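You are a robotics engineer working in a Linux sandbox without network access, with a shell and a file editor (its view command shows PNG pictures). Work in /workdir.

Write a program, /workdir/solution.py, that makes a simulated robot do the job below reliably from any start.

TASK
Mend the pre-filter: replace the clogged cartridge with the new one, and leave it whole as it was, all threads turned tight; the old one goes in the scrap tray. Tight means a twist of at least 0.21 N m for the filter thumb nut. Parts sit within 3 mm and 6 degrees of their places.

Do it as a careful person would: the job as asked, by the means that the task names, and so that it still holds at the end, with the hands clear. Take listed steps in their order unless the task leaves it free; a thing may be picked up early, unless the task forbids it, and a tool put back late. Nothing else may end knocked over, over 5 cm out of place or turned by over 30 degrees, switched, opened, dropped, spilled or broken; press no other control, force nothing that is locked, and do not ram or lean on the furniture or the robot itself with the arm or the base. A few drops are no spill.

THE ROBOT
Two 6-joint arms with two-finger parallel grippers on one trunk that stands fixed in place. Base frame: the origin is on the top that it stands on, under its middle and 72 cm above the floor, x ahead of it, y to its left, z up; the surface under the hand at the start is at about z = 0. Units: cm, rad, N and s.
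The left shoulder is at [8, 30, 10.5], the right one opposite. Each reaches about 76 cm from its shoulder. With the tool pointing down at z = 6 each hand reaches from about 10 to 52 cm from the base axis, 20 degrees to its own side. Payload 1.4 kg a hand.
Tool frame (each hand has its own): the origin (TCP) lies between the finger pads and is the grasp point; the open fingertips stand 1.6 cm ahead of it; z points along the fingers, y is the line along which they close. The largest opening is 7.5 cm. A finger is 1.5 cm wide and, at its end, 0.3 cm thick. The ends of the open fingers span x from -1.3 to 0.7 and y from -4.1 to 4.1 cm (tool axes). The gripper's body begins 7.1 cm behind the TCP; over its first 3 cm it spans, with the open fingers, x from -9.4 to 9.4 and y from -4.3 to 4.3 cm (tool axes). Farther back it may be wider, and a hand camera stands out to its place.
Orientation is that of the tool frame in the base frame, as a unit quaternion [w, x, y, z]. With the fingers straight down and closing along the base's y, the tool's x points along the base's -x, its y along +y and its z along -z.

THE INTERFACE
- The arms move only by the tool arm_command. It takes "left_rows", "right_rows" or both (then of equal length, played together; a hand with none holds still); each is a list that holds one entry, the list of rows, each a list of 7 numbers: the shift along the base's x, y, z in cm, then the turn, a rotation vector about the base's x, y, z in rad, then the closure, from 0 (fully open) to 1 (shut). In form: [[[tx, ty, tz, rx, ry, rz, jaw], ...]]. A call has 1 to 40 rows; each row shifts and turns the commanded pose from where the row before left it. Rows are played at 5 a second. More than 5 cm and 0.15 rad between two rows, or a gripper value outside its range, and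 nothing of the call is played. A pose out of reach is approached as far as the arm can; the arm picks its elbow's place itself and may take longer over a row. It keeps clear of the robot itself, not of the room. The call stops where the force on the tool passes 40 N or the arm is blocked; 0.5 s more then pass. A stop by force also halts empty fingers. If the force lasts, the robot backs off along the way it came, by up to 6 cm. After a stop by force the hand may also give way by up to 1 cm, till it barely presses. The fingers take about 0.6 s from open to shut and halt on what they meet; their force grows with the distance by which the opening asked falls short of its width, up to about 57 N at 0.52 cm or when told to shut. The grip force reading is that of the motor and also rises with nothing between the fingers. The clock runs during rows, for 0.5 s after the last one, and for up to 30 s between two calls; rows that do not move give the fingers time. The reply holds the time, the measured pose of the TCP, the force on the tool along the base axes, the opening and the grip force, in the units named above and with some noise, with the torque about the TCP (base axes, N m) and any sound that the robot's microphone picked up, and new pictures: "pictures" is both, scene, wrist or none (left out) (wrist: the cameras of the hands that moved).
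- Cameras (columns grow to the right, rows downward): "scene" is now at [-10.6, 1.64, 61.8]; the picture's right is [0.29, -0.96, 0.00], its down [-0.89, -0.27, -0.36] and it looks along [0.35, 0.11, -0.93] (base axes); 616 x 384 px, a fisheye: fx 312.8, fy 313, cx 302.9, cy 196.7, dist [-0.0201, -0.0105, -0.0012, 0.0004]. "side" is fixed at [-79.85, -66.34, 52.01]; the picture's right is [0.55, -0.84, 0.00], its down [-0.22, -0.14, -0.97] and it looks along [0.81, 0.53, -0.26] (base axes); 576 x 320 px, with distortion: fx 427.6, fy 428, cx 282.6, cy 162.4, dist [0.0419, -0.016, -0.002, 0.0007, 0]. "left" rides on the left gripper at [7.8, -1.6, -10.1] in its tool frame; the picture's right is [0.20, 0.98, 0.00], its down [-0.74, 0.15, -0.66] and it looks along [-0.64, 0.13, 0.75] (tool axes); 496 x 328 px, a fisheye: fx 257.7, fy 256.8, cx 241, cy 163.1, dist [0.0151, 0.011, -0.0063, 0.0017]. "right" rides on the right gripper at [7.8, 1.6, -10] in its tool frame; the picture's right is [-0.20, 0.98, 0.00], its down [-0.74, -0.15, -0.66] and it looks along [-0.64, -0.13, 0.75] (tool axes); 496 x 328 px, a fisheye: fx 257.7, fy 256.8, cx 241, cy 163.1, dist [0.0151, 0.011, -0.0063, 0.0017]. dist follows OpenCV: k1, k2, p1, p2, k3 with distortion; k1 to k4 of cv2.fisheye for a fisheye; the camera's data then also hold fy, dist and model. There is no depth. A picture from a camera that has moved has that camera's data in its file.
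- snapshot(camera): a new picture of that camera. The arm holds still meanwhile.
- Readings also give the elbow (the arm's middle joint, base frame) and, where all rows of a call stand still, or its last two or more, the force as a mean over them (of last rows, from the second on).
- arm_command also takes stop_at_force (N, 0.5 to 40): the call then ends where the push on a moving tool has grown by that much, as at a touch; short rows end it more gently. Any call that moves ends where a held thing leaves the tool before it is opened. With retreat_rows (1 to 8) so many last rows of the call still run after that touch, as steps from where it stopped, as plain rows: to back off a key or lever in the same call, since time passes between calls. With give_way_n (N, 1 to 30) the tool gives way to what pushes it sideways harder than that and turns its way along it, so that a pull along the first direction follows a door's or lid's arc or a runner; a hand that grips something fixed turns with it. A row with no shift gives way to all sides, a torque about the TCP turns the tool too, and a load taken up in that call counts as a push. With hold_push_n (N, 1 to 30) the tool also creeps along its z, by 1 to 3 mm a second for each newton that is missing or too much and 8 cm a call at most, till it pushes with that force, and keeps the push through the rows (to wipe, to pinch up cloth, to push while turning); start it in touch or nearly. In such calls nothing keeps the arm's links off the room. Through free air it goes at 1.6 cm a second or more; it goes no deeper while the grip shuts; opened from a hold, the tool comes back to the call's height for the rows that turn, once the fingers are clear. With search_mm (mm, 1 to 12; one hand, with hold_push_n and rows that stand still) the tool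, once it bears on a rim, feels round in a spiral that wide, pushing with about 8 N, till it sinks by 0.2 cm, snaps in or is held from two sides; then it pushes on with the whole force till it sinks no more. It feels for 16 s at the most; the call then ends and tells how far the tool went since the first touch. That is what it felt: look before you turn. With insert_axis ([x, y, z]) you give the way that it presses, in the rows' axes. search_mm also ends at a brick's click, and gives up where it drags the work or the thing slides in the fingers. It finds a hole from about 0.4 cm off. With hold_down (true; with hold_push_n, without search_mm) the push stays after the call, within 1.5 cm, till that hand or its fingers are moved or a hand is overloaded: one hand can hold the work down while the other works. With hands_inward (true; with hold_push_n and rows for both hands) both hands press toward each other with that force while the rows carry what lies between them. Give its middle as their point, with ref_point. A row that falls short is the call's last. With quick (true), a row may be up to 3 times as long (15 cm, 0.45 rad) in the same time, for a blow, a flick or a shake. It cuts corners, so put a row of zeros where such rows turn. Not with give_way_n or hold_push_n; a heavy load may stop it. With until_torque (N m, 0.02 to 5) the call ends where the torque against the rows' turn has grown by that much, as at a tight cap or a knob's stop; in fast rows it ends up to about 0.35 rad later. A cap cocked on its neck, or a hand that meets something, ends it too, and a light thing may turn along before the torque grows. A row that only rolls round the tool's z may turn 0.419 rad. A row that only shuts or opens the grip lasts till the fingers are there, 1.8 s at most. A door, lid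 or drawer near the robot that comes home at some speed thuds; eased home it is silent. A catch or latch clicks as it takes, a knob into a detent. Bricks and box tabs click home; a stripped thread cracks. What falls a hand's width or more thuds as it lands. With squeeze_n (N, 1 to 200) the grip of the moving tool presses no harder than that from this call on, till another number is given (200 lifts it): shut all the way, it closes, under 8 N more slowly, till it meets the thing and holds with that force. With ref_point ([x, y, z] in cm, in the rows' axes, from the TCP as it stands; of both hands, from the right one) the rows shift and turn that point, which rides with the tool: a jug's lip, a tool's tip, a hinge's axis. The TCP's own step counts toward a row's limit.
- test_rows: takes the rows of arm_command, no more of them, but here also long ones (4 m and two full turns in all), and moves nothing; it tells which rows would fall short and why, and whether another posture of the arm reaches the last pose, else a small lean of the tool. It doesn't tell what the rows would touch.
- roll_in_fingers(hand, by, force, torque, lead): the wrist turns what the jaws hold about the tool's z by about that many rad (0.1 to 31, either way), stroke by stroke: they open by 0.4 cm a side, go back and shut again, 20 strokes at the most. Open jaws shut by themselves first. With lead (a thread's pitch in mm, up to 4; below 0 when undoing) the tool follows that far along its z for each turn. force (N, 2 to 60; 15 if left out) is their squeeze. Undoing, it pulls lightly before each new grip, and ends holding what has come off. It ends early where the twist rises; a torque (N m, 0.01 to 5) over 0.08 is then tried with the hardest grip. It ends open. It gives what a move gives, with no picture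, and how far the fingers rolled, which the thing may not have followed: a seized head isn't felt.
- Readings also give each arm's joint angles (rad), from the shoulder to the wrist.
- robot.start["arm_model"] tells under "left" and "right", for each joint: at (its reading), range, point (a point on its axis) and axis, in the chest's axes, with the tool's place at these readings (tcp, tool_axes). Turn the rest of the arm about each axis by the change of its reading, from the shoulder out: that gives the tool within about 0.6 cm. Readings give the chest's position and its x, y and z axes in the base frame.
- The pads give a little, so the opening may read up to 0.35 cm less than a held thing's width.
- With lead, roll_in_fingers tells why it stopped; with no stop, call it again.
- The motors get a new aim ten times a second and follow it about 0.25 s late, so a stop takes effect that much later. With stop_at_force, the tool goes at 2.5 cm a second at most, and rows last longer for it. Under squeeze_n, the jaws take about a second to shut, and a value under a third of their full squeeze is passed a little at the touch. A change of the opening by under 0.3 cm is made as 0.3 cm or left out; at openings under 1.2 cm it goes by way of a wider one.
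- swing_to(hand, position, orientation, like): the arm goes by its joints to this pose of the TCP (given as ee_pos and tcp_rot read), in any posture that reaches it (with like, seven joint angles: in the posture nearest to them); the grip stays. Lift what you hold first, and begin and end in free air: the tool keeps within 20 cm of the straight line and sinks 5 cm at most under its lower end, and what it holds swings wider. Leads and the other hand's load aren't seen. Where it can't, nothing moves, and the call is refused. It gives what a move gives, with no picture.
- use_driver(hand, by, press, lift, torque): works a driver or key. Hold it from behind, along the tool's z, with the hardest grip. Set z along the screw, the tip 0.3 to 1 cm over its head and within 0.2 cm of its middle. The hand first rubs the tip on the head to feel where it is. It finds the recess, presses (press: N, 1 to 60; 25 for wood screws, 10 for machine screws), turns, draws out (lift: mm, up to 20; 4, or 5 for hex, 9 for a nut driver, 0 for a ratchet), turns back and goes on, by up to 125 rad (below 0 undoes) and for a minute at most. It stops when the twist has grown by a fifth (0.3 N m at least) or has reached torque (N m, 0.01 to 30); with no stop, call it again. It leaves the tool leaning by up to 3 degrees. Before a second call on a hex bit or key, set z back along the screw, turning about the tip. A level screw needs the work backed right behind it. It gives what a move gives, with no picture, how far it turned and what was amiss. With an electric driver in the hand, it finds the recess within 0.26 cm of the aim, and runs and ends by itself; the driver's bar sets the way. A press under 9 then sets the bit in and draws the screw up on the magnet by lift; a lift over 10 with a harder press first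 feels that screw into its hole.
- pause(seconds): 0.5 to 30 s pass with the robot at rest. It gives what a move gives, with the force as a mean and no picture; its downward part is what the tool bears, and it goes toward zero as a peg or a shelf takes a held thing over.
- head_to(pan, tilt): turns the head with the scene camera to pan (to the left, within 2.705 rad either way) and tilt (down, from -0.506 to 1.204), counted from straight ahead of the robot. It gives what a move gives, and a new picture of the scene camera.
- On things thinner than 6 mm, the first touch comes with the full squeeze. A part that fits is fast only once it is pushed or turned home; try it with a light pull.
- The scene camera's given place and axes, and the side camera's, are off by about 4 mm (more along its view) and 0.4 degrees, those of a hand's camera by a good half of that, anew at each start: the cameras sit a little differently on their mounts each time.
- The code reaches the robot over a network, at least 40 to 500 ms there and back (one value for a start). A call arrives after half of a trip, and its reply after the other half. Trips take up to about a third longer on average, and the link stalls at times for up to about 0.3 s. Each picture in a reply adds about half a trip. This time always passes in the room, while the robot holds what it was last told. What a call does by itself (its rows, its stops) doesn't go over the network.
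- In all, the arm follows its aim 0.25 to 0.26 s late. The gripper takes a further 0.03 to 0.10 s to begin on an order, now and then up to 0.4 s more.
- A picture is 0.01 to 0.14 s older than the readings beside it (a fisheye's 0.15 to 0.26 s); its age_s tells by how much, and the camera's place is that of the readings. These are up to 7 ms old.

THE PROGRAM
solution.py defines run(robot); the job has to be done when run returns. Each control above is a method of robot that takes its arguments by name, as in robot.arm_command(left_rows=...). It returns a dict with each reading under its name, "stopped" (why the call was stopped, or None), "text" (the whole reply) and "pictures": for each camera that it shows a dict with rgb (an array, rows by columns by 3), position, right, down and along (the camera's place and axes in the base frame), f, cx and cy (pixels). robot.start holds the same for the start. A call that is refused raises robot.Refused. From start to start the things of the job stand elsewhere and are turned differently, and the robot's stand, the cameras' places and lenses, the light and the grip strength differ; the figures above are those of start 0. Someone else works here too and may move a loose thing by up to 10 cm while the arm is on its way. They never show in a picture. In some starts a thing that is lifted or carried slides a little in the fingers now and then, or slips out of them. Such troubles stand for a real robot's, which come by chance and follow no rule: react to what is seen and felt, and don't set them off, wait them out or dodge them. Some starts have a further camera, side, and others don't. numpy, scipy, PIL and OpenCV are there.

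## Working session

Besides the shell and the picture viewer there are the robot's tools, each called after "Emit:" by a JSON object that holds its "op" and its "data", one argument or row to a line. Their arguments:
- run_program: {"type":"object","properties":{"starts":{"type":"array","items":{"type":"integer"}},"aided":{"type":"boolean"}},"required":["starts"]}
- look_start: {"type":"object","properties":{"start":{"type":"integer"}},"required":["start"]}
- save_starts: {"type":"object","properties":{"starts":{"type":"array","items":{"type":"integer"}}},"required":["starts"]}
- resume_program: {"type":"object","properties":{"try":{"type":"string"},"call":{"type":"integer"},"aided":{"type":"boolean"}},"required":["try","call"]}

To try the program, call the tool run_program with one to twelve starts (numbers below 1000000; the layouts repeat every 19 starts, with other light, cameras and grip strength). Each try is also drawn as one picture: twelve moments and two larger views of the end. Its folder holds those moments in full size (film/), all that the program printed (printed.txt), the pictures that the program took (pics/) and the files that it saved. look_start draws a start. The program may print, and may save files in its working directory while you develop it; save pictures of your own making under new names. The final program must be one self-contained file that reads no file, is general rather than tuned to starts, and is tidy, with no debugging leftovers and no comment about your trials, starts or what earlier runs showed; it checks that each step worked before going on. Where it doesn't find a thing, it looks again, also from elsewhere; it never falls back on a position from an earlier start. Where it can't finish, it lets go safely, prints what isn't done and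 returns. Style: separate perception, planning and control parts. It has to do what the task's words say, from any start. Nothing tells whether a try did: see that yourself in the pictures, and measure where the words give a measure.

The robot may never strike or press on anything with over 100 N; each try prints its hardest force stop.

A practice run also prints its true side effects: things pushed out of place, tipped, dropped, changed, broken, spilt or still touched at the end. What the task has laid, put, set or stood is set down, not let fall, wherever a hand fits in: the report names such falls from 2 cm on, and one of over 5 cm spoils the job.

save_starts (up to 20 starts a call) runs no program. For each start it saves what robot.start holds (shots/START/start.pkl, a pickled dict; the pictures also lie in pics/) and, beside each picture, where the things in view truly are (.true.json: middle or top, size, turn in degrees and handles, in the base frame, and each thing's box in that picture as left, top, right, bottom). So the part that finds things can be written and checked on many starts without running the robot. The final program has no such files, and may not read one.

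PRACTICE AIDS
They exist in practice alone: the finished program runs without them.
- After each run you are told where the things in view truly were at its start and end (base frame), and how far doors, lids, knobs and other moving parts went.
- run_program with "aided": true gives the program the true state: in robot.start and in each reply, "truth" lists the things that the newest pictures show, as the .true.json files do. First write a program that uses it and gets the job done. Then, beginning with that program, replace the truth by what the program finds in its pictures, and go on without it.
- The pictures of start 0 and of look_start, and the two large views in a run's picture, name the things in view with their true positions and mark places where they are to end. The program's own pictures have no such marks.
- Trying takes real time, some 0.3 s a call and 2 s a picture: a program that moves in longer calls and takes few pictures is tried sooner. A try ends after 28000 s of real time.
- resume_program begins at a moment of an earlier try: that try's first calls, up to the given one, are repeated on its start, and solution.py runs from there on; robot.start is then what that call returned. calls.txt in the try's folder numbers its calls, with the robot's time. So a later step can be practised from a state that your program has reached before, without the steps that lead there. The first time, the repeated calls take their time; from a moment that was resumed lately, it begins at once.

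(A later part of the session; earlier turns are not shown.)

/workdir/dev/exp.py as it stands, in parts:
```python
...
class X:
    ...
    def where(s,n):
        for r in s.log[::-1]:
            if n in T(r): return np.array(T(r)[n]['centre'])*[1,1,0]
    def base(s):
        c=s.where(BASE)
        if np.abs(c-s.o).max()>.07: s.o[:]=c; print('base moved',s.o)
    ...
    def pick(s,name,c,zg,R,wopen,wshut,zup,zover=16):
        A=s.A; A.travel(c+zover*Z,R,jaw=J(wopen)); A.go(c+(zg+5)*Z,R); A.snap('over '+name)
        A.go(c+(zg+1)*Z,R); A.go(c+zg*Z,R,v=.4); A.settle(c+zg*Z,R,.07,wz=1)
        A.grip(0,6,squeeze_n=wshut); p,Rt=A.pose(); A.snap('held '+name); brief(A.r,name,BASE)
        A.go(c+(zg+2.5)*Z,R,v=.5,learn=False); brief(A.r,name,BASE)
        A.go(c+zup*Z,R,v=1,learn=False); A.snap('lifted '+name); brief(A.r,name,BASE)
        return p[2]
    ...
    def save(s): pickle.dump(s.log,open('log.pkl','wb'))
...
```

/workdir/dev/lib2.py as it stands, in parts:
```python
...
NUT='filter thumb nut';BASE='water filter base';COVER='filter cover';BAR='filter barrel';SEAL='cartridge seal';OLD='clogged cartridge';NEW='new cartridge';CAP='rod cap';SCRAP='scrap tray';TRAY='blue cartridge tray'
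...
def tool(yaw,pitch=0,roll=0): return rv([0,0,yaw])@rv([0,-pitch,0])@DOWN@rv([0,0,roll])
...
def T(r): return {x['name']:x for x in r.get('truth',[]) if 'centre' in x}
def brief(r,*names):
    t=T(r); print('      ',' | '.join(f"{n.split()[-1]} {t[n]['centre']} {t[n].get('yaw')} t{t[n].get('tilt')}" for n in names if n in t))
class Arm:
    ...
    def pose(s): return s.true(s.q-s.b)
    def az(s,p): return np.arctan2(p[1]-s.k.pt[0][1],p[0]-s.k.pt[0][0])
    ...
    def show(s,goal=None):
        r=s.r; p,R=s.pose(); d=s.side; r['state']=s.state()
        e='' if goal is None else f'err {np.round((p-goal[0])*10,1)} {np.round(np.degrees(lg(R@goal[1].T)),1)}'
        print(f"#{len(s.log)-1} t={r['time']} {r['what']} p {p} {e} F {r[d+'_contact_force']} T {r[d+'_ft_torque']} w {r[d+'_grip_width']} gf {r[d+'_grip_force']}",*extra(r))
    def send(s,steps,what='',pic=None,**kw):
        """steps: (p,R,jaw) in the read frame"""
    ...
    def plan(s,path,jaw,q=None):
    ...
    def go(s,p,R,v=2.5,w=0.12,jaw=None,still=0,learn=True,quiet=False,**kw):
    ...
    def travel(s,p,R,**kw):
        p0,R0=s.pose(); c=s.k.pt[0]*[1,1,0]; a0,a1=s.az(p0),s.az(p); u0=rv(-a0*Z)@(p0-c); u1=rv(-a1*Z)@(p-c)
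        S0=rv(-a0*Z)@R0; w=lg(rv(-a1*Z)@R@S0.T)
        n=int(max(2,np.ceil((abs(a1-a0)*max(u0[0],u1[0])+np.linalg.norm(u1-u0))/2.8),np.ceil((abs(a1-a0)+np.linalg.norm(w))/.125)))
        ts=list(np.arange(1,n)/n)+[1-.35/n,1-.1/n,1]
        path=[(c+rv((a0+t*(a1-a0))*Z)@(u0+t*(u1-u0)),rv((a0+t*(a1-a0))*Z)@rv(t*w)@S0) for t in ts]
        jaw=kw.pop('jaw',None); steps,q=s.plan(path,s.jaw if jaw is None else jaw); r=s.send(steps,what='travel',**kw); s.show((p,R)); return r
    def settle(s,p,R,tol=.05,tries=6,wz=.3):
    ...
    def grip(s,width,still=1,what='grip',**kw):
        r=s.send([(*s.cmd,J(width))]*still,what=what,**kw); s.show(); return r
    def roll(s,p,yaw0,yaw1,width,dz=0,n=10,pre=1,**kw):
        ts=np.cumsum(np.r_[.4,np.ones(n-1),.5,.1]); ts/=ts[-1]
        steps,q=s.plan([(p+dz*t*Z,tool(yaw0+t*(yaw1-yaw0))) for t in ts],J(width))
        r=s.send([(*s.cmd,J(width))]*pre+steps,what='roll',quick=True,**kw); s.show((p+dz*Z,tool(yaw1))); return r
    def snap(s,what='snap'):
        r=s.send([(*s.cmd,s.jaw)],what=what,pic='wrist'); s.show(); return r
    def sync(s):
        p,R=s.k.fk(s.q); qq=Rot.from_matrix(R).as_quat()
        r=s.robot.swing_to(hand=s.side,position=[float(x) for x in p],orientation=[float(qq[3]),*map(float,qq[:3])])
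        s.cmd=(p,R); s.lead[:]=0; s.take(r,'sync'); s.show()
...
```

```bash
cd /workdir; cut -c1-415 runs/011_start0/printed.txt | grep -v settle | sed 's/ T \[[^]]*\]//'; tail -3 runs/011_start0/calls.txt
```

```text
#199 t=360.4 travel p [14.09  8.57 15.74] err [-0.1  0.7 -0.5] [0.3 0.2 0.2] F [-3.0, 1.7, -3.3] w 3.52 gf 9.1
#200 t=361.3  p [14.06  8.58 15.33] err [-0.4  0.8  0.4] [0.5 0.2 0.1] F [0.7, -2.3, 1.2] w 3.52 gf 8.9
#205 t=365.5 before cartridge seal p [14.14  8.39 15.26]  F [0.7, -1.7, -0.9] w 3.52 gf 9.0
       seal [14.3, 8.2, 14.0] -142.0 t1 | base [14.1, 8.5, 6.6] -145.0 t0
#206 t=367.0  p [14.16  8.34 14.91] err [ 0.6 -1.6  4.2] [-1.1 -0.3 -0. ] F [0.6, -2.7, 6.1] w 3.51 gf 8.8
       seal [14.3, 8.1, 13.7] -142.0 t1 | base [14.1, 8.5, 6.6] -145.0 t0
BLOCKED
#207 t=383.9 search p [14.51  8.32 14.44]  F [-1.6, 0.0, 4.3] w 3.45 gf 5.5 the left tool went since the first touch: [0.27, -0.13, -0.46]
       seal [14.5, 8.0, 13.5] -137.0 t15 | base [14.1, 8.5, 6.6] -145.0 t0
#208 t=384.7 sync p [14.5   8.25 14.44]  F [-0.1, -1.7, 1.9] w 3.45 gf 5.1
#209 t=386.3  p [14.4   8.25 12.82] err [-1.   0.   9.3] [-1.1  0.2 -0.3] F [0.5, 0.6, 5.9] w 3.45 gf 4.2
       seal [14.6, 7.8, 13.2] -142.0 t43 | base [14.1, 8.5, 6.6] -145.0 t0
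#210 t=388.8  p [14.59  7.83 10.83] err [ 0.9 -4.2  1.9] [-1.3 -0.3 -0.4] F [1.0, 0.6, 1.2] w 3.45 gf 6.1
#211 t=389.6 seated cartridge seal p [14.58  7.82 10.74]  F [-0.2, -0.2, 0.9] w 3.45 gf 5.5
       seal [14.9, 7.1, 11.2] -149.0 t63 | base [14.1, 8.5, 6.6] -145.0 t0
#212 t=391.1 grip p [14.58  7.84 10.71]  F [0.9, -0.1, 1.3] w 5.96 gf 0.1
       seal [16.5, 2.5, 0.6] -118.0 t180 | base [14.1, 8.5, 6.6] -145.0 t0
#213 t=392.8  p [14.42  8.33 16.58] err [-0.7  0.8  2.8] [ 0.   0.  -0.2] F [-1.0, 3.5, -2.2] w 5.96 gf 0.1
#214 t=393.8 after cartridge seal p [14.42  8.37 16.61]  F [-1.0, 2.8, -2.1] w 5.96 gf 0.1
       seal [16.5, 2.5, 0.6] -118.0 t180 | base [14.1, 8.5, 6.6] -145.0 t0
#215 t=398.5 travel p [21.16 41.76 16.14] err [ 0.6 -0.4  1.4] [ 0.3 -0.1 -0.8] F [2.7, 0.6, 2.7] w 7.46 gf 0.2
#216 t=400.0  p [21.03 41.88 11.4 ] err [-0.7  0.8  2. ] [ 0.2 -0.   0. ] F [1.4, 0.2, 2.1] w 7.46 gf 0.0
#217 t=400.8 over filter barrel p [21.08 41.9  11.38]  F [2.0, 1.7, 1.4] w 7.46 gf 0.0
#218 t=402.4  p [21.01 41.74  7.26] err [-0.9 -0.6  0.6] [-0.1  0.2  0.1] F [-0.1, 1.2, 1.9] w 7.46 gf 0.1
#219 t=403.7  p [21.01 41.8   6.31] err [-0.9  0.   1.1] [-0.1  0.1  0.4] F [-0.7, -0.9, 1.7] w 7.46 gf 0.1
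#223 t=409.6 grip p [21.11 41.83  6.1 ]  F [0.5, 0.6, 4.6] w 5.38 gf 17.3
#224 t=410.5 held filter barrel p [21.11 41.83  6.1 ]  F [0.6, 0.5, 3.5] w 5.38 gf 16.7
       barrel [21.2, 41.6, 3.6] -37.0 t0 | base [14.1, 8.5, 6.6] -145.0 t0
#225 t=412.4  p [21.13 41.8   8.73] err [ 0.3 -0.   0.3] [-0.  -0.  -0.1] F [0.5, 0.5, -2.7] w 5.38 gf 16.7
       barrel [21.1, 41.6, 6.2] -37.0 t0 | base [14.1, 8.5, 6.6] -145.0 t0
#226 t=415.8  p [21.34 41.84 19.98] err [ 2.4  0.4 -0.2] [-0.2  0.2 -0.2] F [-2.1, -1.3, -3.5] w 5.38 gf 16.3
#227 t=416.7 lifted filter barrel p [21.35 41.84 19.99]  F [-1.2, -1.9, -3.9] w 5.38 gf 17.0
       barrel [21.4, 41.6, 17.5] -37.0 t0 | base [14.1, 8.5, 6.6] -145.0 t0
#228 t=421.2 travel p [14.27  8.43 20.07] err [ 1.7 -0.7  0.7] [-0.7 -0.  -0.1] F [0.2, 2.4, -3.2] w 5.38 gf 16.5
#229 t=423.2  p [14.09  8.5  16.56] err [-0.1  0.   0.6] [-0.1 -0.1 -0.4] F [1.5, -1.9, 1.7] w 5.38 gf 16.9
#230 t=424.1 before filter barrel p [14.08  8.5  16.56]  F [1.3, -0.5, 1.1] w 5.38 gf 17.0
       barrel [14.1, 8.5, 14.1] -145.0 t0 | base [14.1, 8.5, 6.6] -145.0 t0
#231 t=425.8  p [14.1   8.47 15.64] err [-0.  -0.3 -0.6] [ 0.2  0.  -0.4] F [0.9, -2.2, 0.5] w 5.38 gf 16.7
       barrel [14.0, 8.5, 13.2] -145.0 t0 | base [14.1, 8.5, 6.6] -145.0 t0
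#232 t=428.5  p [13.97  8.61 10.2 ] err [-1.3  1.1  1. ] [ 0.1  0.1 -0.3] F [0.8, -2.1, 0.8] w 5.38 gf 17.0
       barrel [14.0, 8.7, 7.8] -144.0 t0 | base [14.1, 8.5, 6.6] -145.0 t0
#233 t=430.3  p [14.09  8.3   9.47] err [-0.1 -2.   6.2] [-0.7 -0.2 -0.3] F [-0.3, 0.1, 6.7] w 5.38 gf 17.5
#234 t=431.1 seated filter barrel p [14.12  8.23  9.44]  F [-0.5, -0.4, 6.5] w 5.38 gf 17.1
       barrel [14.1, 8.4, 7.1] -145.0 t4 | base [14.1, 8.5, 6.6] -145.0 t0
#235 t=433.5 grip p [14.14  8.2   9.45]  F [0.0, -0.6, 0.2] w 7.48 gf 0.1
       barrel [14.1, 8.5, 6.6] -145.0 t0 | base [14.1, 8.5, 6.6] -145.0 t0
#236 t=435.1  p [14.04  8.58 16.35] err [-0.6  0.8  0.5] [0.  0.1 0.2] F [-0.8, 2.6, -2.8] w 7.48 gf 0.0
#237 t=435.9 after filter barrel p [14.04  8.58 16.38]  F [-2.0, 2.4, -3.6] w 7.48 gf 0.1
       barrel [14.1, 8.5, 6.6] -145.0 t0 | base [14.1, 8.5, 6.6] -145.0 t0
#238 t=440.1 travel p [29.09 37.84 16.03] err [-0.1  0.4  0.3] [ 0.1 -0.2 -0.3] F [-3.4, -2.3, -3.0] w 7.48 gf 0.0
#239 t=441.9  p [29.26 38.03  7.26] err [1.6 2.3 0.1] [ 0.3 -0.6  0.2] F [0.0, -0.6, 0.7] w 7.48 gf 0.1
#240 t=442.8 over filter cover p [29.31 38.04  7.24]  F [-0.8, -0.7, 1.9] w 7.48 gf 0.1
#241 t=444.3  p [29.17 37.96  3.45] err [0.7 1.6 2. ] [ 0.2 -0.3  0.2] F [-1.1, 0.8, 1.7] w 7.48 gf 0.0
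#242 t=445.8  p [29.06 37.9   2.4 ] err [-0.4  1.   1.5] [ 0.1 -0.3  0.1] F [-0.5, 0.8, 1.8] w 7.48 gf 0.0
#244 t=449.8 grip p [29.1  37.84  2.23]  F [-1.9, 0.4, -0.3] w 5.5 gf 16.6
#245 t=450.6 held filter cover p [29.1  37.84  2.23]  F [-3.0, -0.1, -0.2] w 5.5 gf 16.8
       cover [29.2, 37.7, 0.8] -56.0 t0 | base [14.1, 8.5, 6.6] -145.0 t0
#246 t=452.6  p [29.06 37.84  4.55] err [-0.4  0.4 -2. ] [-0.1  0.5 -0. ] F [0.9, 0.9, -1.8] w 5.5 gf 17.0
       cover [29.1, 37.6, 3.0] -56.0 t1 | base [14.1, 8.5, 6.6] -145.0 t0
#247 t=456.0  p [28.92 37.76 15.83] err [-1.8 -0.4 -0.7] [-0.1  0.6 -0. ] F [-4.3, 0.0, -3.4] w 5.5 gf 16.7
#248 t=456.8 lifted filter cover p [28.95 37.76 15.93]  F [-3.5, -0.8, -2.2] w 5.5 gf 16.5
       cover [29.1, 37.6, 14.5] -56.0 t0 | base [14.1, 8.5, 6.6] -145.0 t0
#249 t=460.8 travel p [14.34  8.32 16.46] err [ 0.4 -2.8  3.3] [-0.5  0.   0.2] F [0.7, -1.7, -0.8] w 5.5 gf 16.6
#250 t=461.8  p [14.25  8.66 15.43] err [-0.5  0.6 -2.1] [0.4 0.3 0.1] F [0.1, -2.2, 1.3] w 5.5 gf 16.5
#257 t=467.7 before filter cover p [14.25  8.65 15.58]  F [0.9, -0.6, 1.4] w 5.5 gf 16.8
       cover [14.3, 8.7, 14.2] -144.0 t0 | base [14.1, 8.5, 6.6] -145.0 t0
#258 t=469.2  p [14.28  8.56 14.72] err [-0.2 -0.4 -1.2] [ 0.1  0.2 -0. ] F [0.9, -2.6, 1.6] w 5.5 gf 16.5
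       cover [14.3, 8.6, 13.3] -143.0 t0 | base [14.1, 8.5, 6.6] -145.0 t0
#259 t=470.8  p [14.18  8.66 14.5 ] err [-1.2  0.6 16.7] [-2.4 -0.7 -0.2] F [2.4, -2.6, 13.9] w 5.5 gf 15.8
       cover [14.3, 8.6, 13.2] -143.0 t3 | base [14.1, 8.5, 6.6] -145.0 t0
#260 t=474.3  p [14.23  8.58 11.73] err [-0.7 -0.2  1.4] [-0.3  0.1 -0.1] F [-1.7, -0.5, 2.8] w 5.47 gf 17.2
#261 t=475.1 seated filter cover p [14.23  8.58 11.73]  F [0.5, -0.2, 2.5] w 5.47 gf 17.1
       cover [14.1, 8.5, 10.8] -141.0 t7 | base [14.1, 8.5, 6.6] -145.0 t0
#262 t=476.6 grip p [14.31  8.6  11.62]  F [0.7, -0.7, 0.8] w 7.47 gf 0.0
       cover [14.1, 8.5, 10.4] -142.0 t0 | base [14.1, 8.5, 6.6] -145.0 t0
#263 t=478.0  p [14.34  8.61 16.39] err [0.4 0.1 0.9] [ 0.2 -0.   0.2] F [-2.1, 2.4, -3.2] w 7.47 gf 0.0
#264 t=478.9 after filter cover p [14.32  8.66 16.41]  F [-1.4, 2.1, -2.8] w 7.47 gf 0.0
       cover [14.1, 8.5, 10.4] -142.0 t0 | base [14.1, 8.5, 6.6] -145.0 t0
#265 t=482.2 travel p [29.82 29.96 15.61] err [-2.8 -0.4 -3.9] [ 0.3  1.1 -0.3] F [-2.6, -0.7, -1.6] w 4.96 gf 0.1
#266 t=484.2  p [30.22 30.1   6.97] err [1.2 1.  0.7] [-0.2 -0.3  0.1] F [-0.3, -0.7, 1.6] w 4.96 gf 0.0
#267 t=485.0 over filter thumb nut p [30.19 30.1   6.92]  F [1.5, -0.9, 1.3] w 4.96 gf 0.0
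#268 t=486.5  p [30.07 30.02  3.02] err [-0.3  0.2  1.2] [-0.2 -0.1 -0.1] F [-1.0, 0.4, 1.6] w 4.96 gf 0.1
#269 t=487.8  p [30.02 30.02  1.91] err [-0.8  0.2  0.1] [-0.2 -0.  -0.1] F [-0.2, 1.4, 1.6] w 4.96 gf 0.1
#272 t=492.7 grip p [30.22 30.04  1.92]  F [-0.9, 0.1, -1.2] w 2.9 gf 17.1
#273 t=493.6 held filter thumb nut p [30.23 30.04  1.92]  F [-1.0, 0.0, 0.5] w 2.9 gf 16.4
       nut [30.2, 29.9, 0.6] -170.0 t0 | base [14.1, 8.5, 6.6] -145.0 t0
#274 t=495.2  p [30.22 30.04  4.2 ] err [ 1.2  0.4 -2. ] [ 0.   0.4 -0.1] F [-0.9, 0.1, -1.8] w 2.9 gf 17.7
       nut [30.2, 29.9, 2.9] -170.0 t0 | base [14.1, 8.5, 6.6] -145.0 t0
#275 t=498.7  p [30.25 29.98 15.63] err [ 1.5 -0.2 -0.7] [ 0.   0.5 -0.2] F [-3.5, 1.3, -3.3] w 2.9 gf 16.5
#276 t=499.5 lifted filter thumb nut p [30.24 29.98 15.65]  F [-2.7, 0.7, -3.3] w 2.9 gf 16.6
       nut [30.3, 29.9, 14.4] -170.0 t0 | base [14.1, 8.5, 6.6] -145.0 t0
#277 t=503.1 travel p [13.79  8.8  15.63] err [-2.1  1.  -1.9] [ 0.7  0.5 -0. ] F [1.6, -2.7, 1.1] w 2.9 gf 16.3
#278 t=503.9  p [13.93  8.82 15.23] err [-0.7  1.2 -0.9] [0.5 0.4 0.2] F [0.4, -3.0, 0.4] w 2.9 gf 16.3
#285 t=509.8 before filter thumb nut p [13.97  8.65 15.38]  F [0.2, -1.9, -1.6] w 2.9 gf 16.2
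       nut [14.0, 8.6, 14.1] 121.0 t1 | base [14.1, 8.5, 6.6] -145.0 t0
#286 t=511.5  p [14.06  8.45 14.53] err [ 0.6 -2.5  0.2] [-0.8 -0.  -0.1] F [0.9, -1.4, 1.2] w 2.9 gf 17.2
       nut [14.1, 8.4, 13.3] 121.0 t1 | base [14.1, 8.5, 6.6] -145.0 t0
#287 t=513.1  p [14.07  8.45 13.56] err [ 0.7 -2.5  1.9] [-0.6 -0.3 -0.2] F [1.7, -2.2, 4.7] w 2.88 gf 16.5
#288 t=514.0 seated filter thumb nut p [14.06  8.46 13.55]  F [1.9, -2.8, 4.9] w 2.88 gf 17.1
       nut [14.1, 8.5, 12.3] 121.0 t0 | base [14.1, 8.5, 6.6] -145.0 t0
287 511.5 s arm_command
288 513.1 s arm_command
289 514.0 s arm_command
```

```bash
cd /workdir; cat > solution.py <<'E'
import sys; sys.path.insert(0,'/workdir/dev')
from exp import *
def run(robot):
    x=X(robot,f'/workdir/runs/011_start0/log.pkl'); A=x.A
    try:
        o=x.o; az=A.az(o); h=1.7; z=13.45; y=az
        A.grip(4.4)
        for i in range(16):
            x.base()
            A.roll(o+z*Z,y,az+h,4.4,n=9,pre=0); A.grip(0,1,squeeze_n=12)
            r=A.roll(o+(z-.1)*Z,az+h,az-h,0,dz=-.055,n=12,pre=0,until_torque=.2); brief(r,NUT,BASE,COVER); y=az-h; z=max(z-.055,12.95)
            if r['stopped']:
                A.sync(); R=A.pose()[1]; y=az+(np.arctan2(-R[1,0],-R[0,0])-az+np.pi)%(2*np.pi)-np.pi
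                if T(r)[NUT]['centre'][2]<11.8: break
            A.grip(4.4)
        A.grip(4.4); A.roll(o+z*Z,y,az+.3,4.4,n=8,pre=0); A.settle(o+z*Z,tool(az+.3),.07,wz=1); A.snap('tight?')
        A.grip(0,1,squeeze_n=40); p,R=A.cmd
        for k in range(1,14):
            y=az+.3-.02*k
            steps,q=A.plan([(o+z*Z,tool(y))],1.,q=None if k==1 else q); r=A.send(steps*3,what='twist'); A.show((o+z*Z,tool(y))); brief(r,NUT,BASE,COVER)
            if abs(r['left_ft_torque'][2])>.6: break
        A.grip(4.4); A.go(o+16*Z,tool(az)); A.snap('tightened'); brief(A.r,NUT,BASE,COVER)
        c=x.where(CAP); z=x.pick(CAP,c,1.95,tool(A.az(c)),4,30,15.7)
        x.base(); R=tool(az); A.travel(o+15.7*Z,R); A.go(o+(13.1+z+.2)*Z,R); A.settle(o+(13.1+z+.2)*Z,R); A.snap('before cap'); brief(A.r,CAP,BASE)
        p=o+(13.1+z+.2)*Z; q=None
        for k in range(1,12):
            steps,q=A.plan([(p-(.3*k-.15)*Z,R),(p-.3*k*Z,R)],1.,q=q); r=A.send(steps,what='press'); A.show((p-.3*k*Z,R)); brief(r,CAP,BASE)
            if r['left_contact_force'][2]>24 or r['stopped']: break
        A.snap('cap on'); A.go(A.pose()[0],R); A.grip(4); A.go(o+16.4*Z,R); A.snap('end'); brief(A.r,CAP,NUT,BASE)
    finally: x.save()
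E
```

```text
(no output)
```

Emit:
{"op": "resume_program", "data": {
  "try": "011_start0",
  "call": 289,
  "aided": true
}}

```text
start 0: the program ran to its end; ended at 707 s after 116 calls; force stops 0; side effects: none; picture: runs/012_start0/film.png
truly, at the start (base frame, cm): water filter base middle [14.1, 8.5, 6.6], turned -145.0 degrees; new cartridge middle [19.8, 23.6, 3.5], turned -91.0 degrees; filter barrel middle [14.1, 8.5, 6.6], turned -145.0 degrees; filter cover middle [14.1, 8.5, 10.3], turned -145.0 degrees; filter thumb nut middle [14.1, 8.5, 11.7], turned -145.0 degrees; rod cap middle [14.1, 8.5, 13.3], turned -145.0 degrees; clogged cartridge middle [14.1, 8.5, 6.0], turned -145.0 degrees; scrap tray top [22.9, -19.2, 0.4], turned -92.0 degrees; scrap tray middle [22.9, -19.2, 1.3], turned -92.0 degrees; blue cartridge tray middle [19.8, 23.6, 1.1], turned -91.0 degrees; water filter leaflet middle [45.7, -0.5, 13.3], turned -99.0 degrees; flat batteries drawer middle [67.7, 18.8, 30.4], slid to 0.0 (shut 0.0, open 9.0); massager frame middle [22.5, -34.0, -16.2], turned -90.0 degrees; toothbrush station base middle [20.5, 23.0, -18.0], turned -90.0 degrees; spare pegs drawer middle [67.7, 9.6, 30.4], slid to 0.0 (shut 0.0, open 9.0); odds and ends drawer middle [67.7, -8.8, 30.4], slid to 0.0 (shut 0.0, open 9.0)
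truly, at the end (base frame, cm): water filter base middle [14.1, 8.5, 6.6], turned -145.0 degrees; new cartridge middle [14.1, 8.5, 6.0], turned -91.0 degrees; cartridge seal middle [16.5, 2.5, 0.6], turned -118.0 degrees; filter barrel middle [14.0, 8.5, 6.6], turned -146.0 degrees; filter cover middle [14.1, 8.5, 10.3], turned -143.0 degrees; filter thumb nut middle [14.1, 8.5, 11.7], turned 108.0 degrees; rod cap middle [14.1, 8.5, 13.3], turned -145.0 degrees; clogged cartridge middle [21.8, -17.3, 3.4], turned -146.0 degrees; scrap tray top [22.9, -19.2, 0.4], turned -92.0 degrees; blue cartridge tray middle [19.7, 23.6, 1.1], turned -91.0 degrees; scrap tray middle [22.9, -19.2, 1.3], turned -92.0 degrees; water filter leaflet middle [45.7, -0.5, 13.3], turned -99.0 degrees; toothbrush station base middle [20.5, 23.0, -18.0], turned -90.0 degrees; lantern base middle [21.5, -7.0, -17.8], turned -90.0 degrees; massager frame middle [22.5, -34.0, -16.2], turned -90.0 degrees
truly, parts that move: flat batteries drawer slides from 0 (shut) to 90 (open) mm: 0 at the start, 0 to 0 on the way, 0 at the end; spare pegs drawer slides from 0 (shut) to 90 (open) mm: 0 at the start, 0 to 0 on the way, 0 at the end; odds and ends drawer slides from 0 (shut) to 90 (open) mm: 0 at the start, 0 to 0 on the way, 0 at the end
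3] err [-0.1  0.1  2. ] [-0.3 -0.2  0.1] F [1.1, -1.2, 0.7] T [0.04, 0.0, -0.03] w 1.69 gf 27.7
       cap [14.1, 8.5, 13.5] -145.0 t1 | base [14.1, 8.5, 6.6] -145.0 t0
#392 t=694.8 press p [14.09  8.5  14.41] err [-0.1  0.   3.8] [-0.3 -0.2  0.1] F [1.4, -2.9, 4.6] T [0.04, -0.02, 0.0] w 1.69 gf 27.4
       cap [14.1, 8.4, 13.4] -145.0 t1 | base [14.1, 8.5, 6.6] -145.0 t0
#393 t=695.9 press p [14.07  8.52 14.39] err [-0.3  0.2  6.6] [-0.7 -0.3  0.1] F [0.9, -3.1, 8.5] T [0.09, 0.03, 0.03] w 1.69 gf 28.2
       cap [14.1, 8.5, 13.4] -145.0 t1 | base [14.1, 8.5, 6.6] -145.0 t0
#394 t=696.9 press p [14.05  8.54 14.36] err [-0.5  0.4  9.3] [-1.1 -0.4  0.1] F [1.0, -2.8, 10.8] T [0.08, 0.0, 0.01] w 1.69 gf 27.9
       cap [14.1, 8.5, 13.3] -145.0 t1 | base [14.1, 8.5, 6.6] -145.0 t0
#395 t=697.9 press p [14.04  8.56 14.24] err [-0.6  0.6 11.1] [-1.3 -0.5  0. ] F [0.6, -2.5, 11.9] T [0.12, 0.1, 0.04] w 1.69 gf 28.0 heard: snap
       cap [14.1, 8.5, 13.3] -145.0 t2 | base [14.1, 8.5, 6.6] -145.0 t0
#396 t=699.0 press p [14.03  8.58 14.22] err [-0.7  0.8 13.9] [-1.9 -0.7  0. ] F [2.1, -2.4, 14.1] T [0.19, 0.06, 0.06] w 1.69 gf 27.4
       cap [14.1, 8.5, 13.3] -145.0 t2 | base [14.1, 8.5, 6.6] -145.0 t0
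#397 t=700.0 press p [14.01  8.57 14.2 ] err [-0.9  0.7 16.7] [-2.1 -0.8 -0. ] F [2.0, -1.8, 16.7] T [0.12, 0.11, 0.0] w 1.69 gf 27.3
       cap [14.1, 8.5, 13.3] -145.0 t1 | base [14.1, 8.5, 6.6] -145.0 t0
#398 t=701.1 press p [13.99  8.59 14.18] err [-1.1  0.9 19.5] [-2.6 -1.  -0.1] F [0.8, -1.9, 17.4] T [0.17, 0.07, -0.01] w 1.69 gf 27.5
       cap [14.1, 8.5, 13.3] -145.0 t1 | base [14.1, 8.5, 6.6] -145.0 t0
#399 t=702.1 press p [13.98  8.58 14.19] err [-1.2  0.8 22.6] [-3.  -1.1 -0.1] F [2.6, -1.7, 19.6] T [0.15, 0.09, 0.01] w 1.69 gf 27.7
       cap [14.1, 8.5, 13.3] -145.0 t1 | base [14.1, 8.5, 6.6] -145.0 t0
#400 t=703.0 cap on p [13.97  8.57 14.17]  F [1.7, -1.4, 18.5] T [0.14, 0.07, 0.0] w 1.69 gf 28.0
#401 t=703.9  p [14.01  8.43 14.22] err [ 0.5 -1.4  0.5] [-0.6 -0.3 -0.1] F [0.7, 2.2, 0.4] T [-0.11, -0.02, -0.01] w 1.69 gf 27.3
#402 t=704.9 grip p [13.96  8.51 14.16]  F [-0.2, 2.1, -1.2] T [-0.01, -0.05, -0.05] w 3.99 gf 0.1
#403 t=706.1  p [13.95  8.51 16.29] err [-1.5  0.1 -1.1] [0.5 0.1 0.4] F [-2.1, 2.8, -2.8] T [-0.04, -0.07, 0.04] w 3.99 gf 0.1
#404 t=707.0 end p [13.95  8.51 16.29]  F [-1.8, 2.2, -2.0] T [-0.02, -0.09, 0.02] w 3.99 gf 0.0
       cap [14.1, 8.5, 13.3] -145.0 t0 | nut [14.1, 8.5, 11.7] 108.0 t0 | base [14.1, 8.5, 6.6] -145.0 t0
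```

```bash
cd /workdir; cut -c1-345 runs/012_start0/printed.txt | grep -v "settle" | grep -v "grip.*w 4"; tail -3 runs/012_start0/calls.txt
```

```text
#290 t=518.0 roll p [13.93  8.53 13.4 ] err [-1.7  0.3 -0.5] [ 0.2  0.1 -0.5] F [0.4, -2.3, 1.0] T [-0.05, -0.05, -0.05] w 4.38 gf 0.2
#291 t=519.9 grip p [13.98  8.57 13.39]  F [-0.5, -3.3, 1.7] T [-0.05, -0.02, -0.04] w 2.95 gf 9.6
#292 t=523.3 roll p [14.    8.55 13.31] err [-1.   0.5  0.1] [-0.3 -0.2  0.9] F [1.9, -3.0, 2.3] T [0.03, 0.1, 0.08] w 2.95 gf 9.3
       nut [14.1, 8.5, 12.2] -72.0 t0 | base [14.1, 8.5, 6.6] -145.0 t0 | cover [14.1, 8.5, 10.4] -142.0 t0
#294 t=527.2 roll p [14.03  8.53 13.39] err [-0.7  0.3 -0. ] [ 0.2  0.3 -0.9] F [-0.4, -3.3, 1.8] T [-0.02, 0.02, -0.04] w 4.46 gf 0.1
#295 t=529.3 grip p [14.09  8.54 13.36]  F [0.3, -4.9, 1.5] T [0.04, 0.01, -0.04] w 2.9 gf 14.8
#296 t=532.8 roll p [13.98  8.52 13.32] err [-1.2  0.2  0.8] [-0.1  0.5  1. ] F [1.0, -2.8, 3.7] T [-0.04, 0.06, 0.06] w 2.88 gf 14.8
       nut [14.1, 8.5, 12.2] 93.0 t0 | base [14.1, 8.5, 6.6] -145.0 t0 | cover [14.1, 8.5, 10.4] -142.0 t0
#298 t=536.6 roll p [14.03  8.53 13.23] err [-0.7  0.3 -1.1] [ 0.5  0.3 -0.9] F [1.4, -2.5, 1.1] T [-0.03, 0.01, -0.01] w 4.38 gf 0.1
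#299 t=538.7 grip p [14.12  8.63 13.23]  F [0.1, -3.4, 1.9] T [0.06, -0.02, 0.01] w 2.76 gf 13.8
#300 t=542.3 roll p [13.96  8.52 13.16] err [-1.4  0.2 -0.3] [0.  0.7 0.9] F [-0.5, -2.1, 2.0] T [-0.2, -0.08, 0.06] w 2.75 gf 13.4
       nut [14.1, 8.5, 12.1] -99.0 t0 | base [14.1, 8.5, 6.6] -145.0 t0 | cover [14.1, 8.5, 10.4] -142.0 t0
#302 t=546.0 roll p [14.06  8.58 13.19] err [-0.4  0.8 -1. ] [ 0.2  0.3 -1.1] F [0.8, -4.1, 1.9] T [-0.02, 0.02, -0.03] w 4.46 gf 0.0
#303 t=547.8 grip p [14.17  8.62 13.19]  F [0.4, -2.9, 1.8] T [0.04, 0.0, 0.0] w 2.91 gf 13.4
#304 t=551.3 roll p [13.9   8.53 13.15] err [-2.   0.3  0.2] [-0.1  0.5  1.1] F [2.1, -3.1, 0.9] T [-0.01, 0.11, 0.07] w 2.9 gf 12.6
       nut [14.1, 8.5, 12.1] 69.0 t0 | base [14.1, 8.5, 6.6] -145.0 t0 | cover [14.1, 8.5, 10.4] -142.0 t0
#306 t=555.0 roll p [14.11  8.69 13.21] err [ 0.1  1.9 -0.2] [ 0.1  0.4 -0.9] F [0.0, -2.2, 2.0] T [-0.04, 0.02, -0.04] w 4.39 gf 0.1
#307 t=556.8 grip p [14.16  8.66 13.2 ]  F [0.0, -3.6, 1.0] T [0.03, -0.02, -0.02] w 2.95 gf 8.2
#308 t=560.6 roll p [13.9   8.5  13.13] err [-2.   0.   0.5] [-0.   0.7  0.9] F [1.1, -2.6, 2.1] T [0.05, 0.04, 0.06] w 2.95 gf 8.2
       nut [14.1, 8.5, 12.0] -125.0 t0 | base [14.1, 8.5, 6.6] -145.0 t0 | cover [14.1, 8.5, 10.4] -142.0 t0
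#310 t=564.5 roll p [14.08  8.5  13.14] err [-0.2  0.  -0.4] [ 0.3  0.5 -0.9] F [0.7, -3.3, 0.8] T [-0.03, -0.03, -0.06] w 4.46 gf 0.1
#311 t=566.4 grip p [14.07  8.6  13.12]  F [-0.3, -2.7, 1.2] T [-0.01, -0.02, -0.03] w 2.81 gf 8.6
#312 t=569.8 roll p [13.97  8.53 13.06] err [-1.3  0.3  0.4] [0.1 0.6 0.9] F [1.0, -2.8, 2.3] T [-0.13, -0.01, 0.08] w 2.79 gf 7.8
       nut [14.1, 8.5, 12.0] 39.0 t0 | base [14.1, 8.5, 6.6] -145.0 t0 | cover [14.1, 8.5, 10.4] -142.0 t0
#314 t=573.7 roll p [13.98  8.7  13.12] err [-1.2  2.  -0. ] [ 0.3  0.3 -0.9] F [0.4, -2.6, 1.3] T [-0.05, 0.02, -0.02] w 4.39 gf 0.0
#315 t=575.9 grip p [14.11  8.68 13.13]  F [0.5, -3.1, 1.4] T [0.05, 0.03, -0.04] w 2.88 gf 15.3
#316 t=579.4 roll p [13.75  8.47 13.05] err [-3.5 -0.3  0.8] [-0.3  1.1  1. ] F [1.5, -1.4, 3.2] T [-0.1, 0.04, 0.07] w 2.75 gf 7.4
       nut [14.1, 8.5, 11.9] -143.0 t0 | base [14.1, 8.5, 6.6] -145.0 t0 | cover [14.1, 8.5, 10.4] -142.0 t0
#318 t=583.4 roll p [14.11  8.61 13.08] err [0.1 1.1 0.1] [ 0.4  0.4 -0.6] F [0.5, -3.1, 2.3] T [-0.05, 0.01, -0.03] w 4.46 gf 0.0
#319 t=585.2 grip p [14.24  8.69 13.09]  F [0.1, -4.3, 2.3] T [0.06, -0.03, -0.04] w 2.91 gf 13.8
#320 t=588.8 roll p [13.89  8.51 13.05] err [-2.1  0.1  1.4] [-0.2  1.1  0.6] F [-0.7, -3.3, 2.1] T [-0.1, 0.0, 0.1] w 2.9 gf 12.9
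       nut [14.1, 8.5, 11.9] 25.0 t0 | base [14.1, 8.5, 6.6] -145.0 t0 | cover [14.1, 8.5, 10.4] -142.0 t0
#322 t=592.7 roll p [14.13  8.67 12.97] err [ 0.3  1.7 -0.4] [ 0.2  0.4 -1. ] F [0.6, -2.2, 0.6] T [-0.06, -0.03, -0.04] w 4.39 gf 0.1
#323 t=594.5 grip p [14.17  8.65 12.96]  F [0.2, -2.8, 1.0] T [-0.02, -0.01, 0.01] w 2.95 gf 9.0
#324 t=598.4 roll p [13.93  8.51 12.88] err [-1.7  0.1  0.2] [-0.2  0.7  0.8] F [-0.1, -2.2, 1.7] T [-0.11, 0.01, 0.03] w 2.95 gf 8.5
       nut [14.1, 8.5, 11.8] -170.0 t0 | base [14.1, 8.5, 6.6] -145.0 t0 | cover [14.1, 8.5, 10.4] -142.0 t0
#326 t=602.3 roll p [14.15  8.6  12.98] err [0.5 1.  0.3] [ 0.2  0.4 -0.8] F [-0.4, -2.8, 1.6] T [-0.04, 0.0, -0.03] w 4.46 gf 0.2
#327 t=604.4 grip p [14.23  8.67 12.92]  F [0.0, -2.8, 2.0] T [-0.07, -0.01, -0.05] w 2.79 gf 7.5
#328 t=607.8 roll p [13.86  8.49 12.87] err [-2.4 -0.1  0.7] [-0.3  1.   0.6] F [-0.6, -2.7, 2.9] T [0.12, 0.04, 0.06] w 2.75 gf 10.1
       nut [14.1, 8.5, 11.8] -7.0 t0 | base [14.1, 8.5, 6.6] -145.0 t0 | cover [14.1, 8.5, 10.4] -142.0 t0
#330 t=611.7 roll p [14.15  8.63 13.02] err [0.5 1.3 0.7] [ 0.   0.4 -0.7] F [0.7, -2.8, 1.6] T [-0.06, 0.0, -0.02] w 4.44 gf 0.0
#331 t=613.5 grip p [14.2   8.64 12.99]  F [0.5, -2.9, 1.0] T [-0.07, -0.07, 0.0] w 2.9 gf 12.9
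#332 t=616.9 roll p [13.69  8.46 12.89] err [-4.1 -0.4  0.9] [-0.   1.3  0.9] F [-0.4, -3.5, 3.4] T [0.1, 0.0, 0.06] w 2.73 gf 13.3
       nut [14.1, 8.5, 11.7] 172.0 t0 | base [14.1, 8.5, 6.6] -145.0 t0 | cover [14.1, 8.5, 10.4] -142.0 t0
#334 t=620.8 roll p [14.11  8.64 12.94] err [ 0.1  1.4 -0.1] [ 0.2  0.4 -0.8] F [0.0, -2.1, 1.6] T [-0.06, 0.0, -0.03] w 4.42 gf 0.0
#335 t=622.7 grip p [14.21  8.66 12.94]  F [0.8, -2.8, 1.8] T [0.07, 0.01, 0.0] w 2.91 gf 14.3
#336 t=624.9 roll p [14.58  8.09 12.86] err [ 4.8 -4.1  0.6] [ -1.    0.9 120.2] F [1.1, -1.1, 1.0] T [-0.04, 0.04, -0.07] w 2.81 gf 11.6 stopped in row 6 (left hand): the torque grew by the amount asked; the commanded pose is now the measured one
       nut [14.1, 8.5, 11.7] 119.0 t0 | base [14.1, 8.5, 6.6] -145.0 t0 | cover [14.1, 8.5, 10.3] -142.0 t0
#337 t=625.7 sync p [14.63  8.08 12.85]  F [-1.4, 0.0, -0.6] T [0.03, -0.04, 0.17] w 2.77 gf 9.9
#339 t=629.4 roll p [14.09  8.42 12.77] err [-0.1 -0.8 -1.8] [0.2 0.2 0.2] F [-0.4, 2.6, -2.9] T [-0.05, -0.01, 0.04] w 4.37 gf 0.2
#346 t=635.5 tight? p [14.08  8.48 12.85]  F [-0.2, -1.0, -1.0] T [0.04, 0.02, 0.01] w 4.37 gf 0.1
#347 t=637.7 grip p [14.09  8.48 12.9 ]  F [1.6, -2.6, 0.1] T [0.05, 0.11, 0.1] w 2.86 gf 33.6
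#348 t=638.9 twist p [14.07  8.47 12.9 ] err [-0.3 -0.3 -0.5] [0.1 0.1 1.1] F [-0.1, 0.8, -2.9] T [-0.03, 0.13, 0.09] w 2.86 gf 33.8
       nut [14.1, 8.5, 11.7] 119.0 t0 | base [14.1, 8.5, 6.6] -145.0 t0 | cover [14.1, 8.5, 10.3] -142.0 t0
#349 t=640.2 twist p [14.08  8.48 12.89] err [-0.2 -0.2 -0.6] [0.1 0.1 1.8] F [-0.9, 2.0, -4.5] T [0.08, 0.02, 0.24] w 2.86 gf 34.0
       nut [14.1, 8.5, 11.7] 119.0 t0 | base [14.1, 8.5, 6.6] -145.0 t0 | cover [14.1, 8.5, 10.3] -142.0 t0
#350 t=641.4 twist p [14.05  8.46 12.91] err [-0.5 -0.4 -0.4] [0.  0.1 1.8] F [0.6, 2.8, 0.0] T [-0.04, 0.23, 0.23] w 2.86 gf 34.0
       nut [14.1, 8.5, 11.7] 118.0 t0 | base [14.1, 8.5, 6.6] -145.0 t0 | cover [14.1, 8.5, 10.3] -142.0 t0
#351 t=642.6 twist p [14.05  8.48 12.91] err [-0.5 -0.2 -0.4] [0.  0.1 1.9] F [-0.9, 2.7, 0.0] T [0.02, -0.02, 0.3] w 2.86 gf 34.1
       nut [14.1, 8.5, 11.7] 117.0 t0 | base [14.1, 8.5, 6.6] -145.0 t0 | cover [14.1, 8.5, 10.3] -142.0 t0
#352 t=643.9 twist p [14.05  8.48 12.9 ] err [-0.5 -0.2 -0.5] [ 0.1 -0.   2. ] F [0.2, 3.1, 0.6] T [-0.12, 0.26, 0.3] w 2.86 gf 33.9
       nut [14.1, 8.5, 11.7] 116.0 t0 | base [14.1, 8.5, 6.6] -145.0 t0 | cover [14.1, 8.5, 10.3] -143.0 t0
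#353 t=645.2 twist p [14.05  8.47 12.9 ] err [-0.5 -0.3 -0.5] [ 0.1 -0.   2.2] F [0.6, 3.9, 0.2] T [-0.15, 0.15, 0.29] w 2.86 gf 34.6
       nut [14.1, 8.5, 11.7] 115.0 t0 | base [14.1, 8.5, 6.6] -145.0 t0 | cover [14.1, 8.5, 10.3] -143.0 t0
#354 t=646.4 twist p [14.05  8.47 12.89] err [-0.5 -0.3 -0.6] [ 0.1 -0.   2.3] F [2.2, 3.3, -0.3] T [-0.08, 0.22, 0.31] w 2.86 gf 34.0
       nut [14.1, 8.5, 11.7] 114.0 t0 | base [14.1, 8.5, 6.6] -145.0 t0 | cover [14.1, 8.5, 10.3] -143.0 t0
#355 t=647.7 twist p [14.04  8.47 12.9 ] err [-0.6 -0.3 -0.5] [ 0.1 -0.1  2.3] F [0.6, 3.1, -0.2] T [-0.08, 0.23, 0.35] w 2.86 gf 33.9
       nut [14.1, 8.5, 11.7] 113.0 t0 | base [14.1, 8.5, 6.6] -145.0 t0 | cover [14.1, 8.5, 10.3] -143.0 t0
#356 t=649.0 twist p [14.07  8.41 12.89] err [-0.3 -0.9 -0.6] [ 0.1 -0.1  2.6] F [1.2, 4.8, 0.3] T [-0.24, 0.16, 0.36] w 2.86 gf 34.6
       nut [14.1, 8.5, 11.7] 112.0 t0 | base [14.1, 8.5, 6.6] -145.0 t0 | cover [14.1, 8.5, 10.3] -143.0 t0
#357 t=650.2 twist p [14.06  8.42 12.88] err [-0.4 -0.8 -0.7] [ 0.2 -0.1  2.7] F [0.5, 2.6, 0.6] T [-0.06, 0.18, 0.37] w 2.86 gf 34.0
       nut [14.1, 8.5, 11.7] 111.0 t0 | base [14.1, 8.5, 6.6] -145.0 t0 | cover [14.1, 8.5, 10.3] -143.0 t0
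#358 t=651.5 twist p [14.07  8.43 12.88] err [-0.3 -0.7 -0.7] [ 0.2 -0.1  3.2] F [0.0, 2.7, 0.7] T [0.0, -0.07, 0.43] w 2.86 gf 34.4
       nut [14.1, 8.5, 11.7] 110.0 t0 | base [14.1, 8.5, 6.6] -145.0 t0 | cover [14.1, 8.5, 10.3] -143.0 t0
#359 t=652.7 twist p [14.07  8.41 12.89] err [-0.3 -0.9 -0.6] [ 0.1 -0.1  3.2] F [0.7, 3.2, -0.5] T [-0.04, 0.2, 0.38] w 2.86 gf 34.4
       nut [14.1, 8.5, 11.7] 109.0 t0 | base [14.1, 8.5, 6.6] -145.0 t0 | cover [14.1, 8.5, 10.3] -143.0 t0
#360 t=654.0 twist p [14.06  8.42 12.89] err [-0.4 -0.8 -0.6] [ 0.1 -0.1  3.3] F [-0.2, 2.2, 1.1] T [-0.03, -0.11, 0.43] w 2.86 gf 34.2
       nut [14.1, 8.5, 11.7] 108.0 t0 | base [14.1, 8.5, 6.6] -145.0 t0 | cover [14.1, 8.5, 10.3] -143.0 t0
#362 t=656.7  p [14.09  8.51 15.85] err [-0.1  0.1 -1.5] [ 0.1 -0.1  0.3] F [0.1, 3.8, -3.2] T [-0.03, -0.04, 0.0] w 4.37 gf 0.1
#363 t=657.5 tightened p [14.08  8.54 15.87]  F [-1.2, 3.4, -2.8] T [-0.03, -0.01, 0.06] w 4.37 gf 0.0
       nut [14.1, 8.5, 11.7] 108.0 t0 | base [14.1, 8.5, 6.6] -145.0 t0 | cover [14.1, 8.5, 10.3] -143.0 t0
#364 t=660.5 travel p [29.96 21.87 15.85] err [-0.4 -1.3 -1.5] [ 0.1  0.1 -0.2] F [-1.6, -0.1, -2.1] T [0.0, -0.03, 0.03] w 3.98 gf 0.1
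#365 t=662.3  p [29.98 21.91  6.73] err [-0.2 -0.9 -2.2] [ 0.1 -0.  -0.2] F [-1.7, -1.0, 1.3] T [0.0, 0.02, 0.01] w 3.98 gf 0.1
#366 t=663.1 over rod cap p [29.96 21.92  6.69]  F [-0.3, -0.8, 0.8] T [0.04, 0.04, 0.02] w 3.98 gf 0.0
#367 t=664.7  p [30.1  21.89  2.83] err [ 1.  -1.1 -1.2] [-0.  -0.3 -0.2] F [0.0, -1.4, 1.1] T [0.03, 0.04, -0.01] w 3.98 gf 0.3
#368 t=665.9  p [30.   21.92  1.99] err [-0.  -0.8  0.4] [-0.  -0.2 -0.2] F [-0.2, 0.5, 2.2] T [0.03, 0.01, 0.01] w 3.98 gf 0.0
#375 t=673.8 grip p [29.97 22.05  1.93]  F [1.0, -0.8, 0.8] T [0.01, -0.03, 0.01] w 1.69 gf 27.7
#376 t=674.7 held rod cap p [29.98 22.07  1.93]  F [1.5, -0.5, 0.9] T [-0.02, 0.03, -0.03] w 1.69 gf 27.4
       cap [30.0, 21.9, 0.9] -94.0 t0 | base [14.1, 8.5, 6.6] -145.0 t0
#377 t=676.6  p [30.04 22.03  4.21] err [ 0.4  0.3 -2.4] [0.2 0.5 0.1] F [-0.9, 0.7, -2.3] T [-0.01, -0.02, 0.04] w 1.69 gf 27.3
       cap [30.1, 21.9, 3.1] -94.0 t0 | base [14.1, 8.5, 6.6] -145.0 t0
#378 t=680.1  p [29.95 22.01 15.57] err [-0.5  0.1 -1.3] [0.2 0.7 0.1] F [-2.2, 0.9, -3.2] T [0.01, -0.01, 0.02] w 1.69 gf 27.3
#379 t=680.9 lifted rod cap p [29.97 22.   15.66]  F [-3.3, 1.8, -2.5] T [-0.01, -0.05, 0.03] w 1.69 gf 27.5
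       cap [30.1, 21.9, 14.6] -94.0 t0 | base [14.1, 8.5, 6.6] -145.0 t0
#380 t=683.8 travel p [14.26  8.26 15.54] err [ 1.6 -2.4 -1.6] [-0.3  0.1  0.2] F [2.4, -2.3, 1.1] T [0.04, -0.03, 0.04] w 1.69 gf 27.4
#381 t=684.7  p [14.07  8.54 15.07] err [-0.3  0.4 -1.6] [0.3 0.3 0. ] F [1.0, -2.8, 1.6] T [0.05, 0.09, 0.02] w 1.69 gf 27.4
#388 t=690.6 before cap p [14.15  8.46 15.2 ]  F [1.6, -0.6, 0.0] T [0.01, 0.04, -0.04] w 1.69 gf 27.1
       cap [14.2, 8.4, 14.1] -145.0 t0 | base [14.1, 8.5, 6.6] -145.0 t0
#389 t=691.7 press p [14.16  8.37 15.01] err [ 0.6 -1.3  0.8] [-0.3 -0.3  0.1] F [1.4, -2.1, 3.1] T [0.05, -0.04, 0.01] w 1.69 gf 27.3
       cap [14.2, 8.3, 13.9] -145.0 t1 | base [14.1, 8.5, 6.6] -145.0 t0
#390 t=692.7 press p [14.13  8.39 14.98] err [ 0.3 -1.1  3.5] [-0.7 -0.3  0.1] F [0.1, -1.6, 6.1] T [0.07, 0.0, 0.01] w 1.69 gf 27.7
       cap [14.2, 8.3, 13.9] -145.0 t1 | base [14.1, 8.5, 6.6] -145.0 t0
#391 t=693.8 press p [14.09  8.51 14.53] err [-0.1  0.1  2. ] [-0.3 -0.2  0.1] F [1.1, -1.2, 0.7] T [0.04, 0.0, -0.03] w 1.69 gf 27.7
       cap [14.1, 8.5, 13.5] -145.0 t1 | base [14.1, 8.5, 6.6] -145.0 t0
#392 t=694.8 press p [14.09  8.5  14.41] err [-0.1  0.   3.8] [-0.3 -0.2  0.1] F [1.4, -2.9, 4.6] T [0.04, -0.02, 0.0] w 1.69 gf 27.4
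       cap [14.1, 8.4, 13.4] -145.0 t1 | base [14.1, 8.5, 6.6] -145.0 t0
#393 t=695.9 press p [14.07  8.52 14.39] err [-0.3  0.2  6.6] [-0.7 -0.3  0.1] F [0.9, -3.1, 8.5] T [0.09, 0.03, 0.03] w 1.69 gf 28.2
       cap [14.1, 8.5, 13.4] -145.0 t1 | base [14.1, 8.5, 6.6] -145.0 t0
#394 t=696.9 press p [14.05  8.54 14.36] err [-0.5  0.4  9.3] [-1.1 -0.4  0.1] F [1.0, -2.8, 10.8] T [0.08, 0.0, 0.01] w 1.69 gf 27.9
       cap [14.1, 8.5, 13.3] -145.0 t1 | base [14.1, 8.5, 6.6] -145.0 t0
#395 t=697.9 press p [14.04  8.56 14.24] err [-0.6  0.6 11.1] [-1.3 -0.5  0. ] F [0.6, -2.5, 11.9] T [0.12, 0.1, 0.04] w 1.69 gf 28.0 heard: snap
       cap [14.1, 8.5, 13.3] -145.0 t2 | base [14.1, 8.5, 6.6] -145.0 t0
#396 t=699.0 press p [14.03  8.58 14.22] err [-0.7  0.8 13.9] [-1.9 -0.7  0. ] F [2.1, -2.4, 14.1] T [0.19, 0.06, 0.06] w 1.69 gf 27.4
       cap [14.1, 8.5, 13.3] -145.0 t2 | base [14.1, 8.5, 6.6] -145.0 t0
#397 t=700.0 press p [14.01  8.57 14.2 ] err [-0.9  0.7 16.7] [-2.1 -0.8 -0. ] F [2.0, -1.8, 16.7] T [0.12, 0.11, 0.0] w 1.69 gf 27.3
       cap [14.1, 8.5, 13.3] -145.0 t1 | base [14.1, 8.5, 6.6] -145.0 t0
#398 t=701.1 press p [13.99  8.59 14.18] err [-1.1  0.9 19.5] [-2.6 -1.  -0.1] F [0.8, -1.9, 17.4] T [0.17, 0.07, -0.01] w 1.69 gf 27.5
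       cap [14.1, 8.5, 13.3] -145.0 t1 | base [14.1, 8.5, 6.6] -145.0 t0
#399 t=702.1 press p [13.98  8.58 14.19] err [-1.2  0.8 22.6] [-3.  -1.1 -0.1] F [2.6, -1.7, 19.6] T [0.15, 0.09, 0.01] w 1.69 gf 27.7
       cap [14.1, 8.5, 13.3] -145.0 t1 | base [14.1, 8.5, 6.6] -145.0 t0
#400 t=703.0 cap on p [13.97  8.57 14.17]  F [1.7, -1.4, 18.5] T [0.14, 0.07, 0.0] w 1.69 gf 28.0
#401 t=703.9  p [14.01  8.43 14.22] err [ 0.5 -1.4  0.5] [-0.6 -0.3 -0.1] F [0.7, 2.2, 0.4] T [-0.11, -0.02, -0.01] w 1.69 gf 27.3
#402 t=704.9 grip p [13.96  8.51 14.16]  F [-0.2, 2.1, -1.2] T [-0.01, -0.05, -0.05] w 3.99 gf 0.1
#403 t=706.1  p [13.95  8.51 16.29] err [-1.5  0.1 -1.1] [0.5 0.1 0.4] F [-2.1, 2.8, -2.8] T [-0.04, -0.07, 0.04] w 3.99 gf 0.1
#404 t=707.0 end p [13.95  8.51 16.29]  F [-1.8, 2.2, -2.0] T [-0.02, -0.09, 0.02] w 3.99 gf 0.0
       cap [14.1, 8.5, 13.3] -145.0 t0 | nut [14.1, 8.5, 11.7] 108.0 t0 | base [14.1, 8.5, 6.6] -145.0 t0
403 704.9 s arm_command
404 706.1 s arm_command
405 707.0 s arm_command
```

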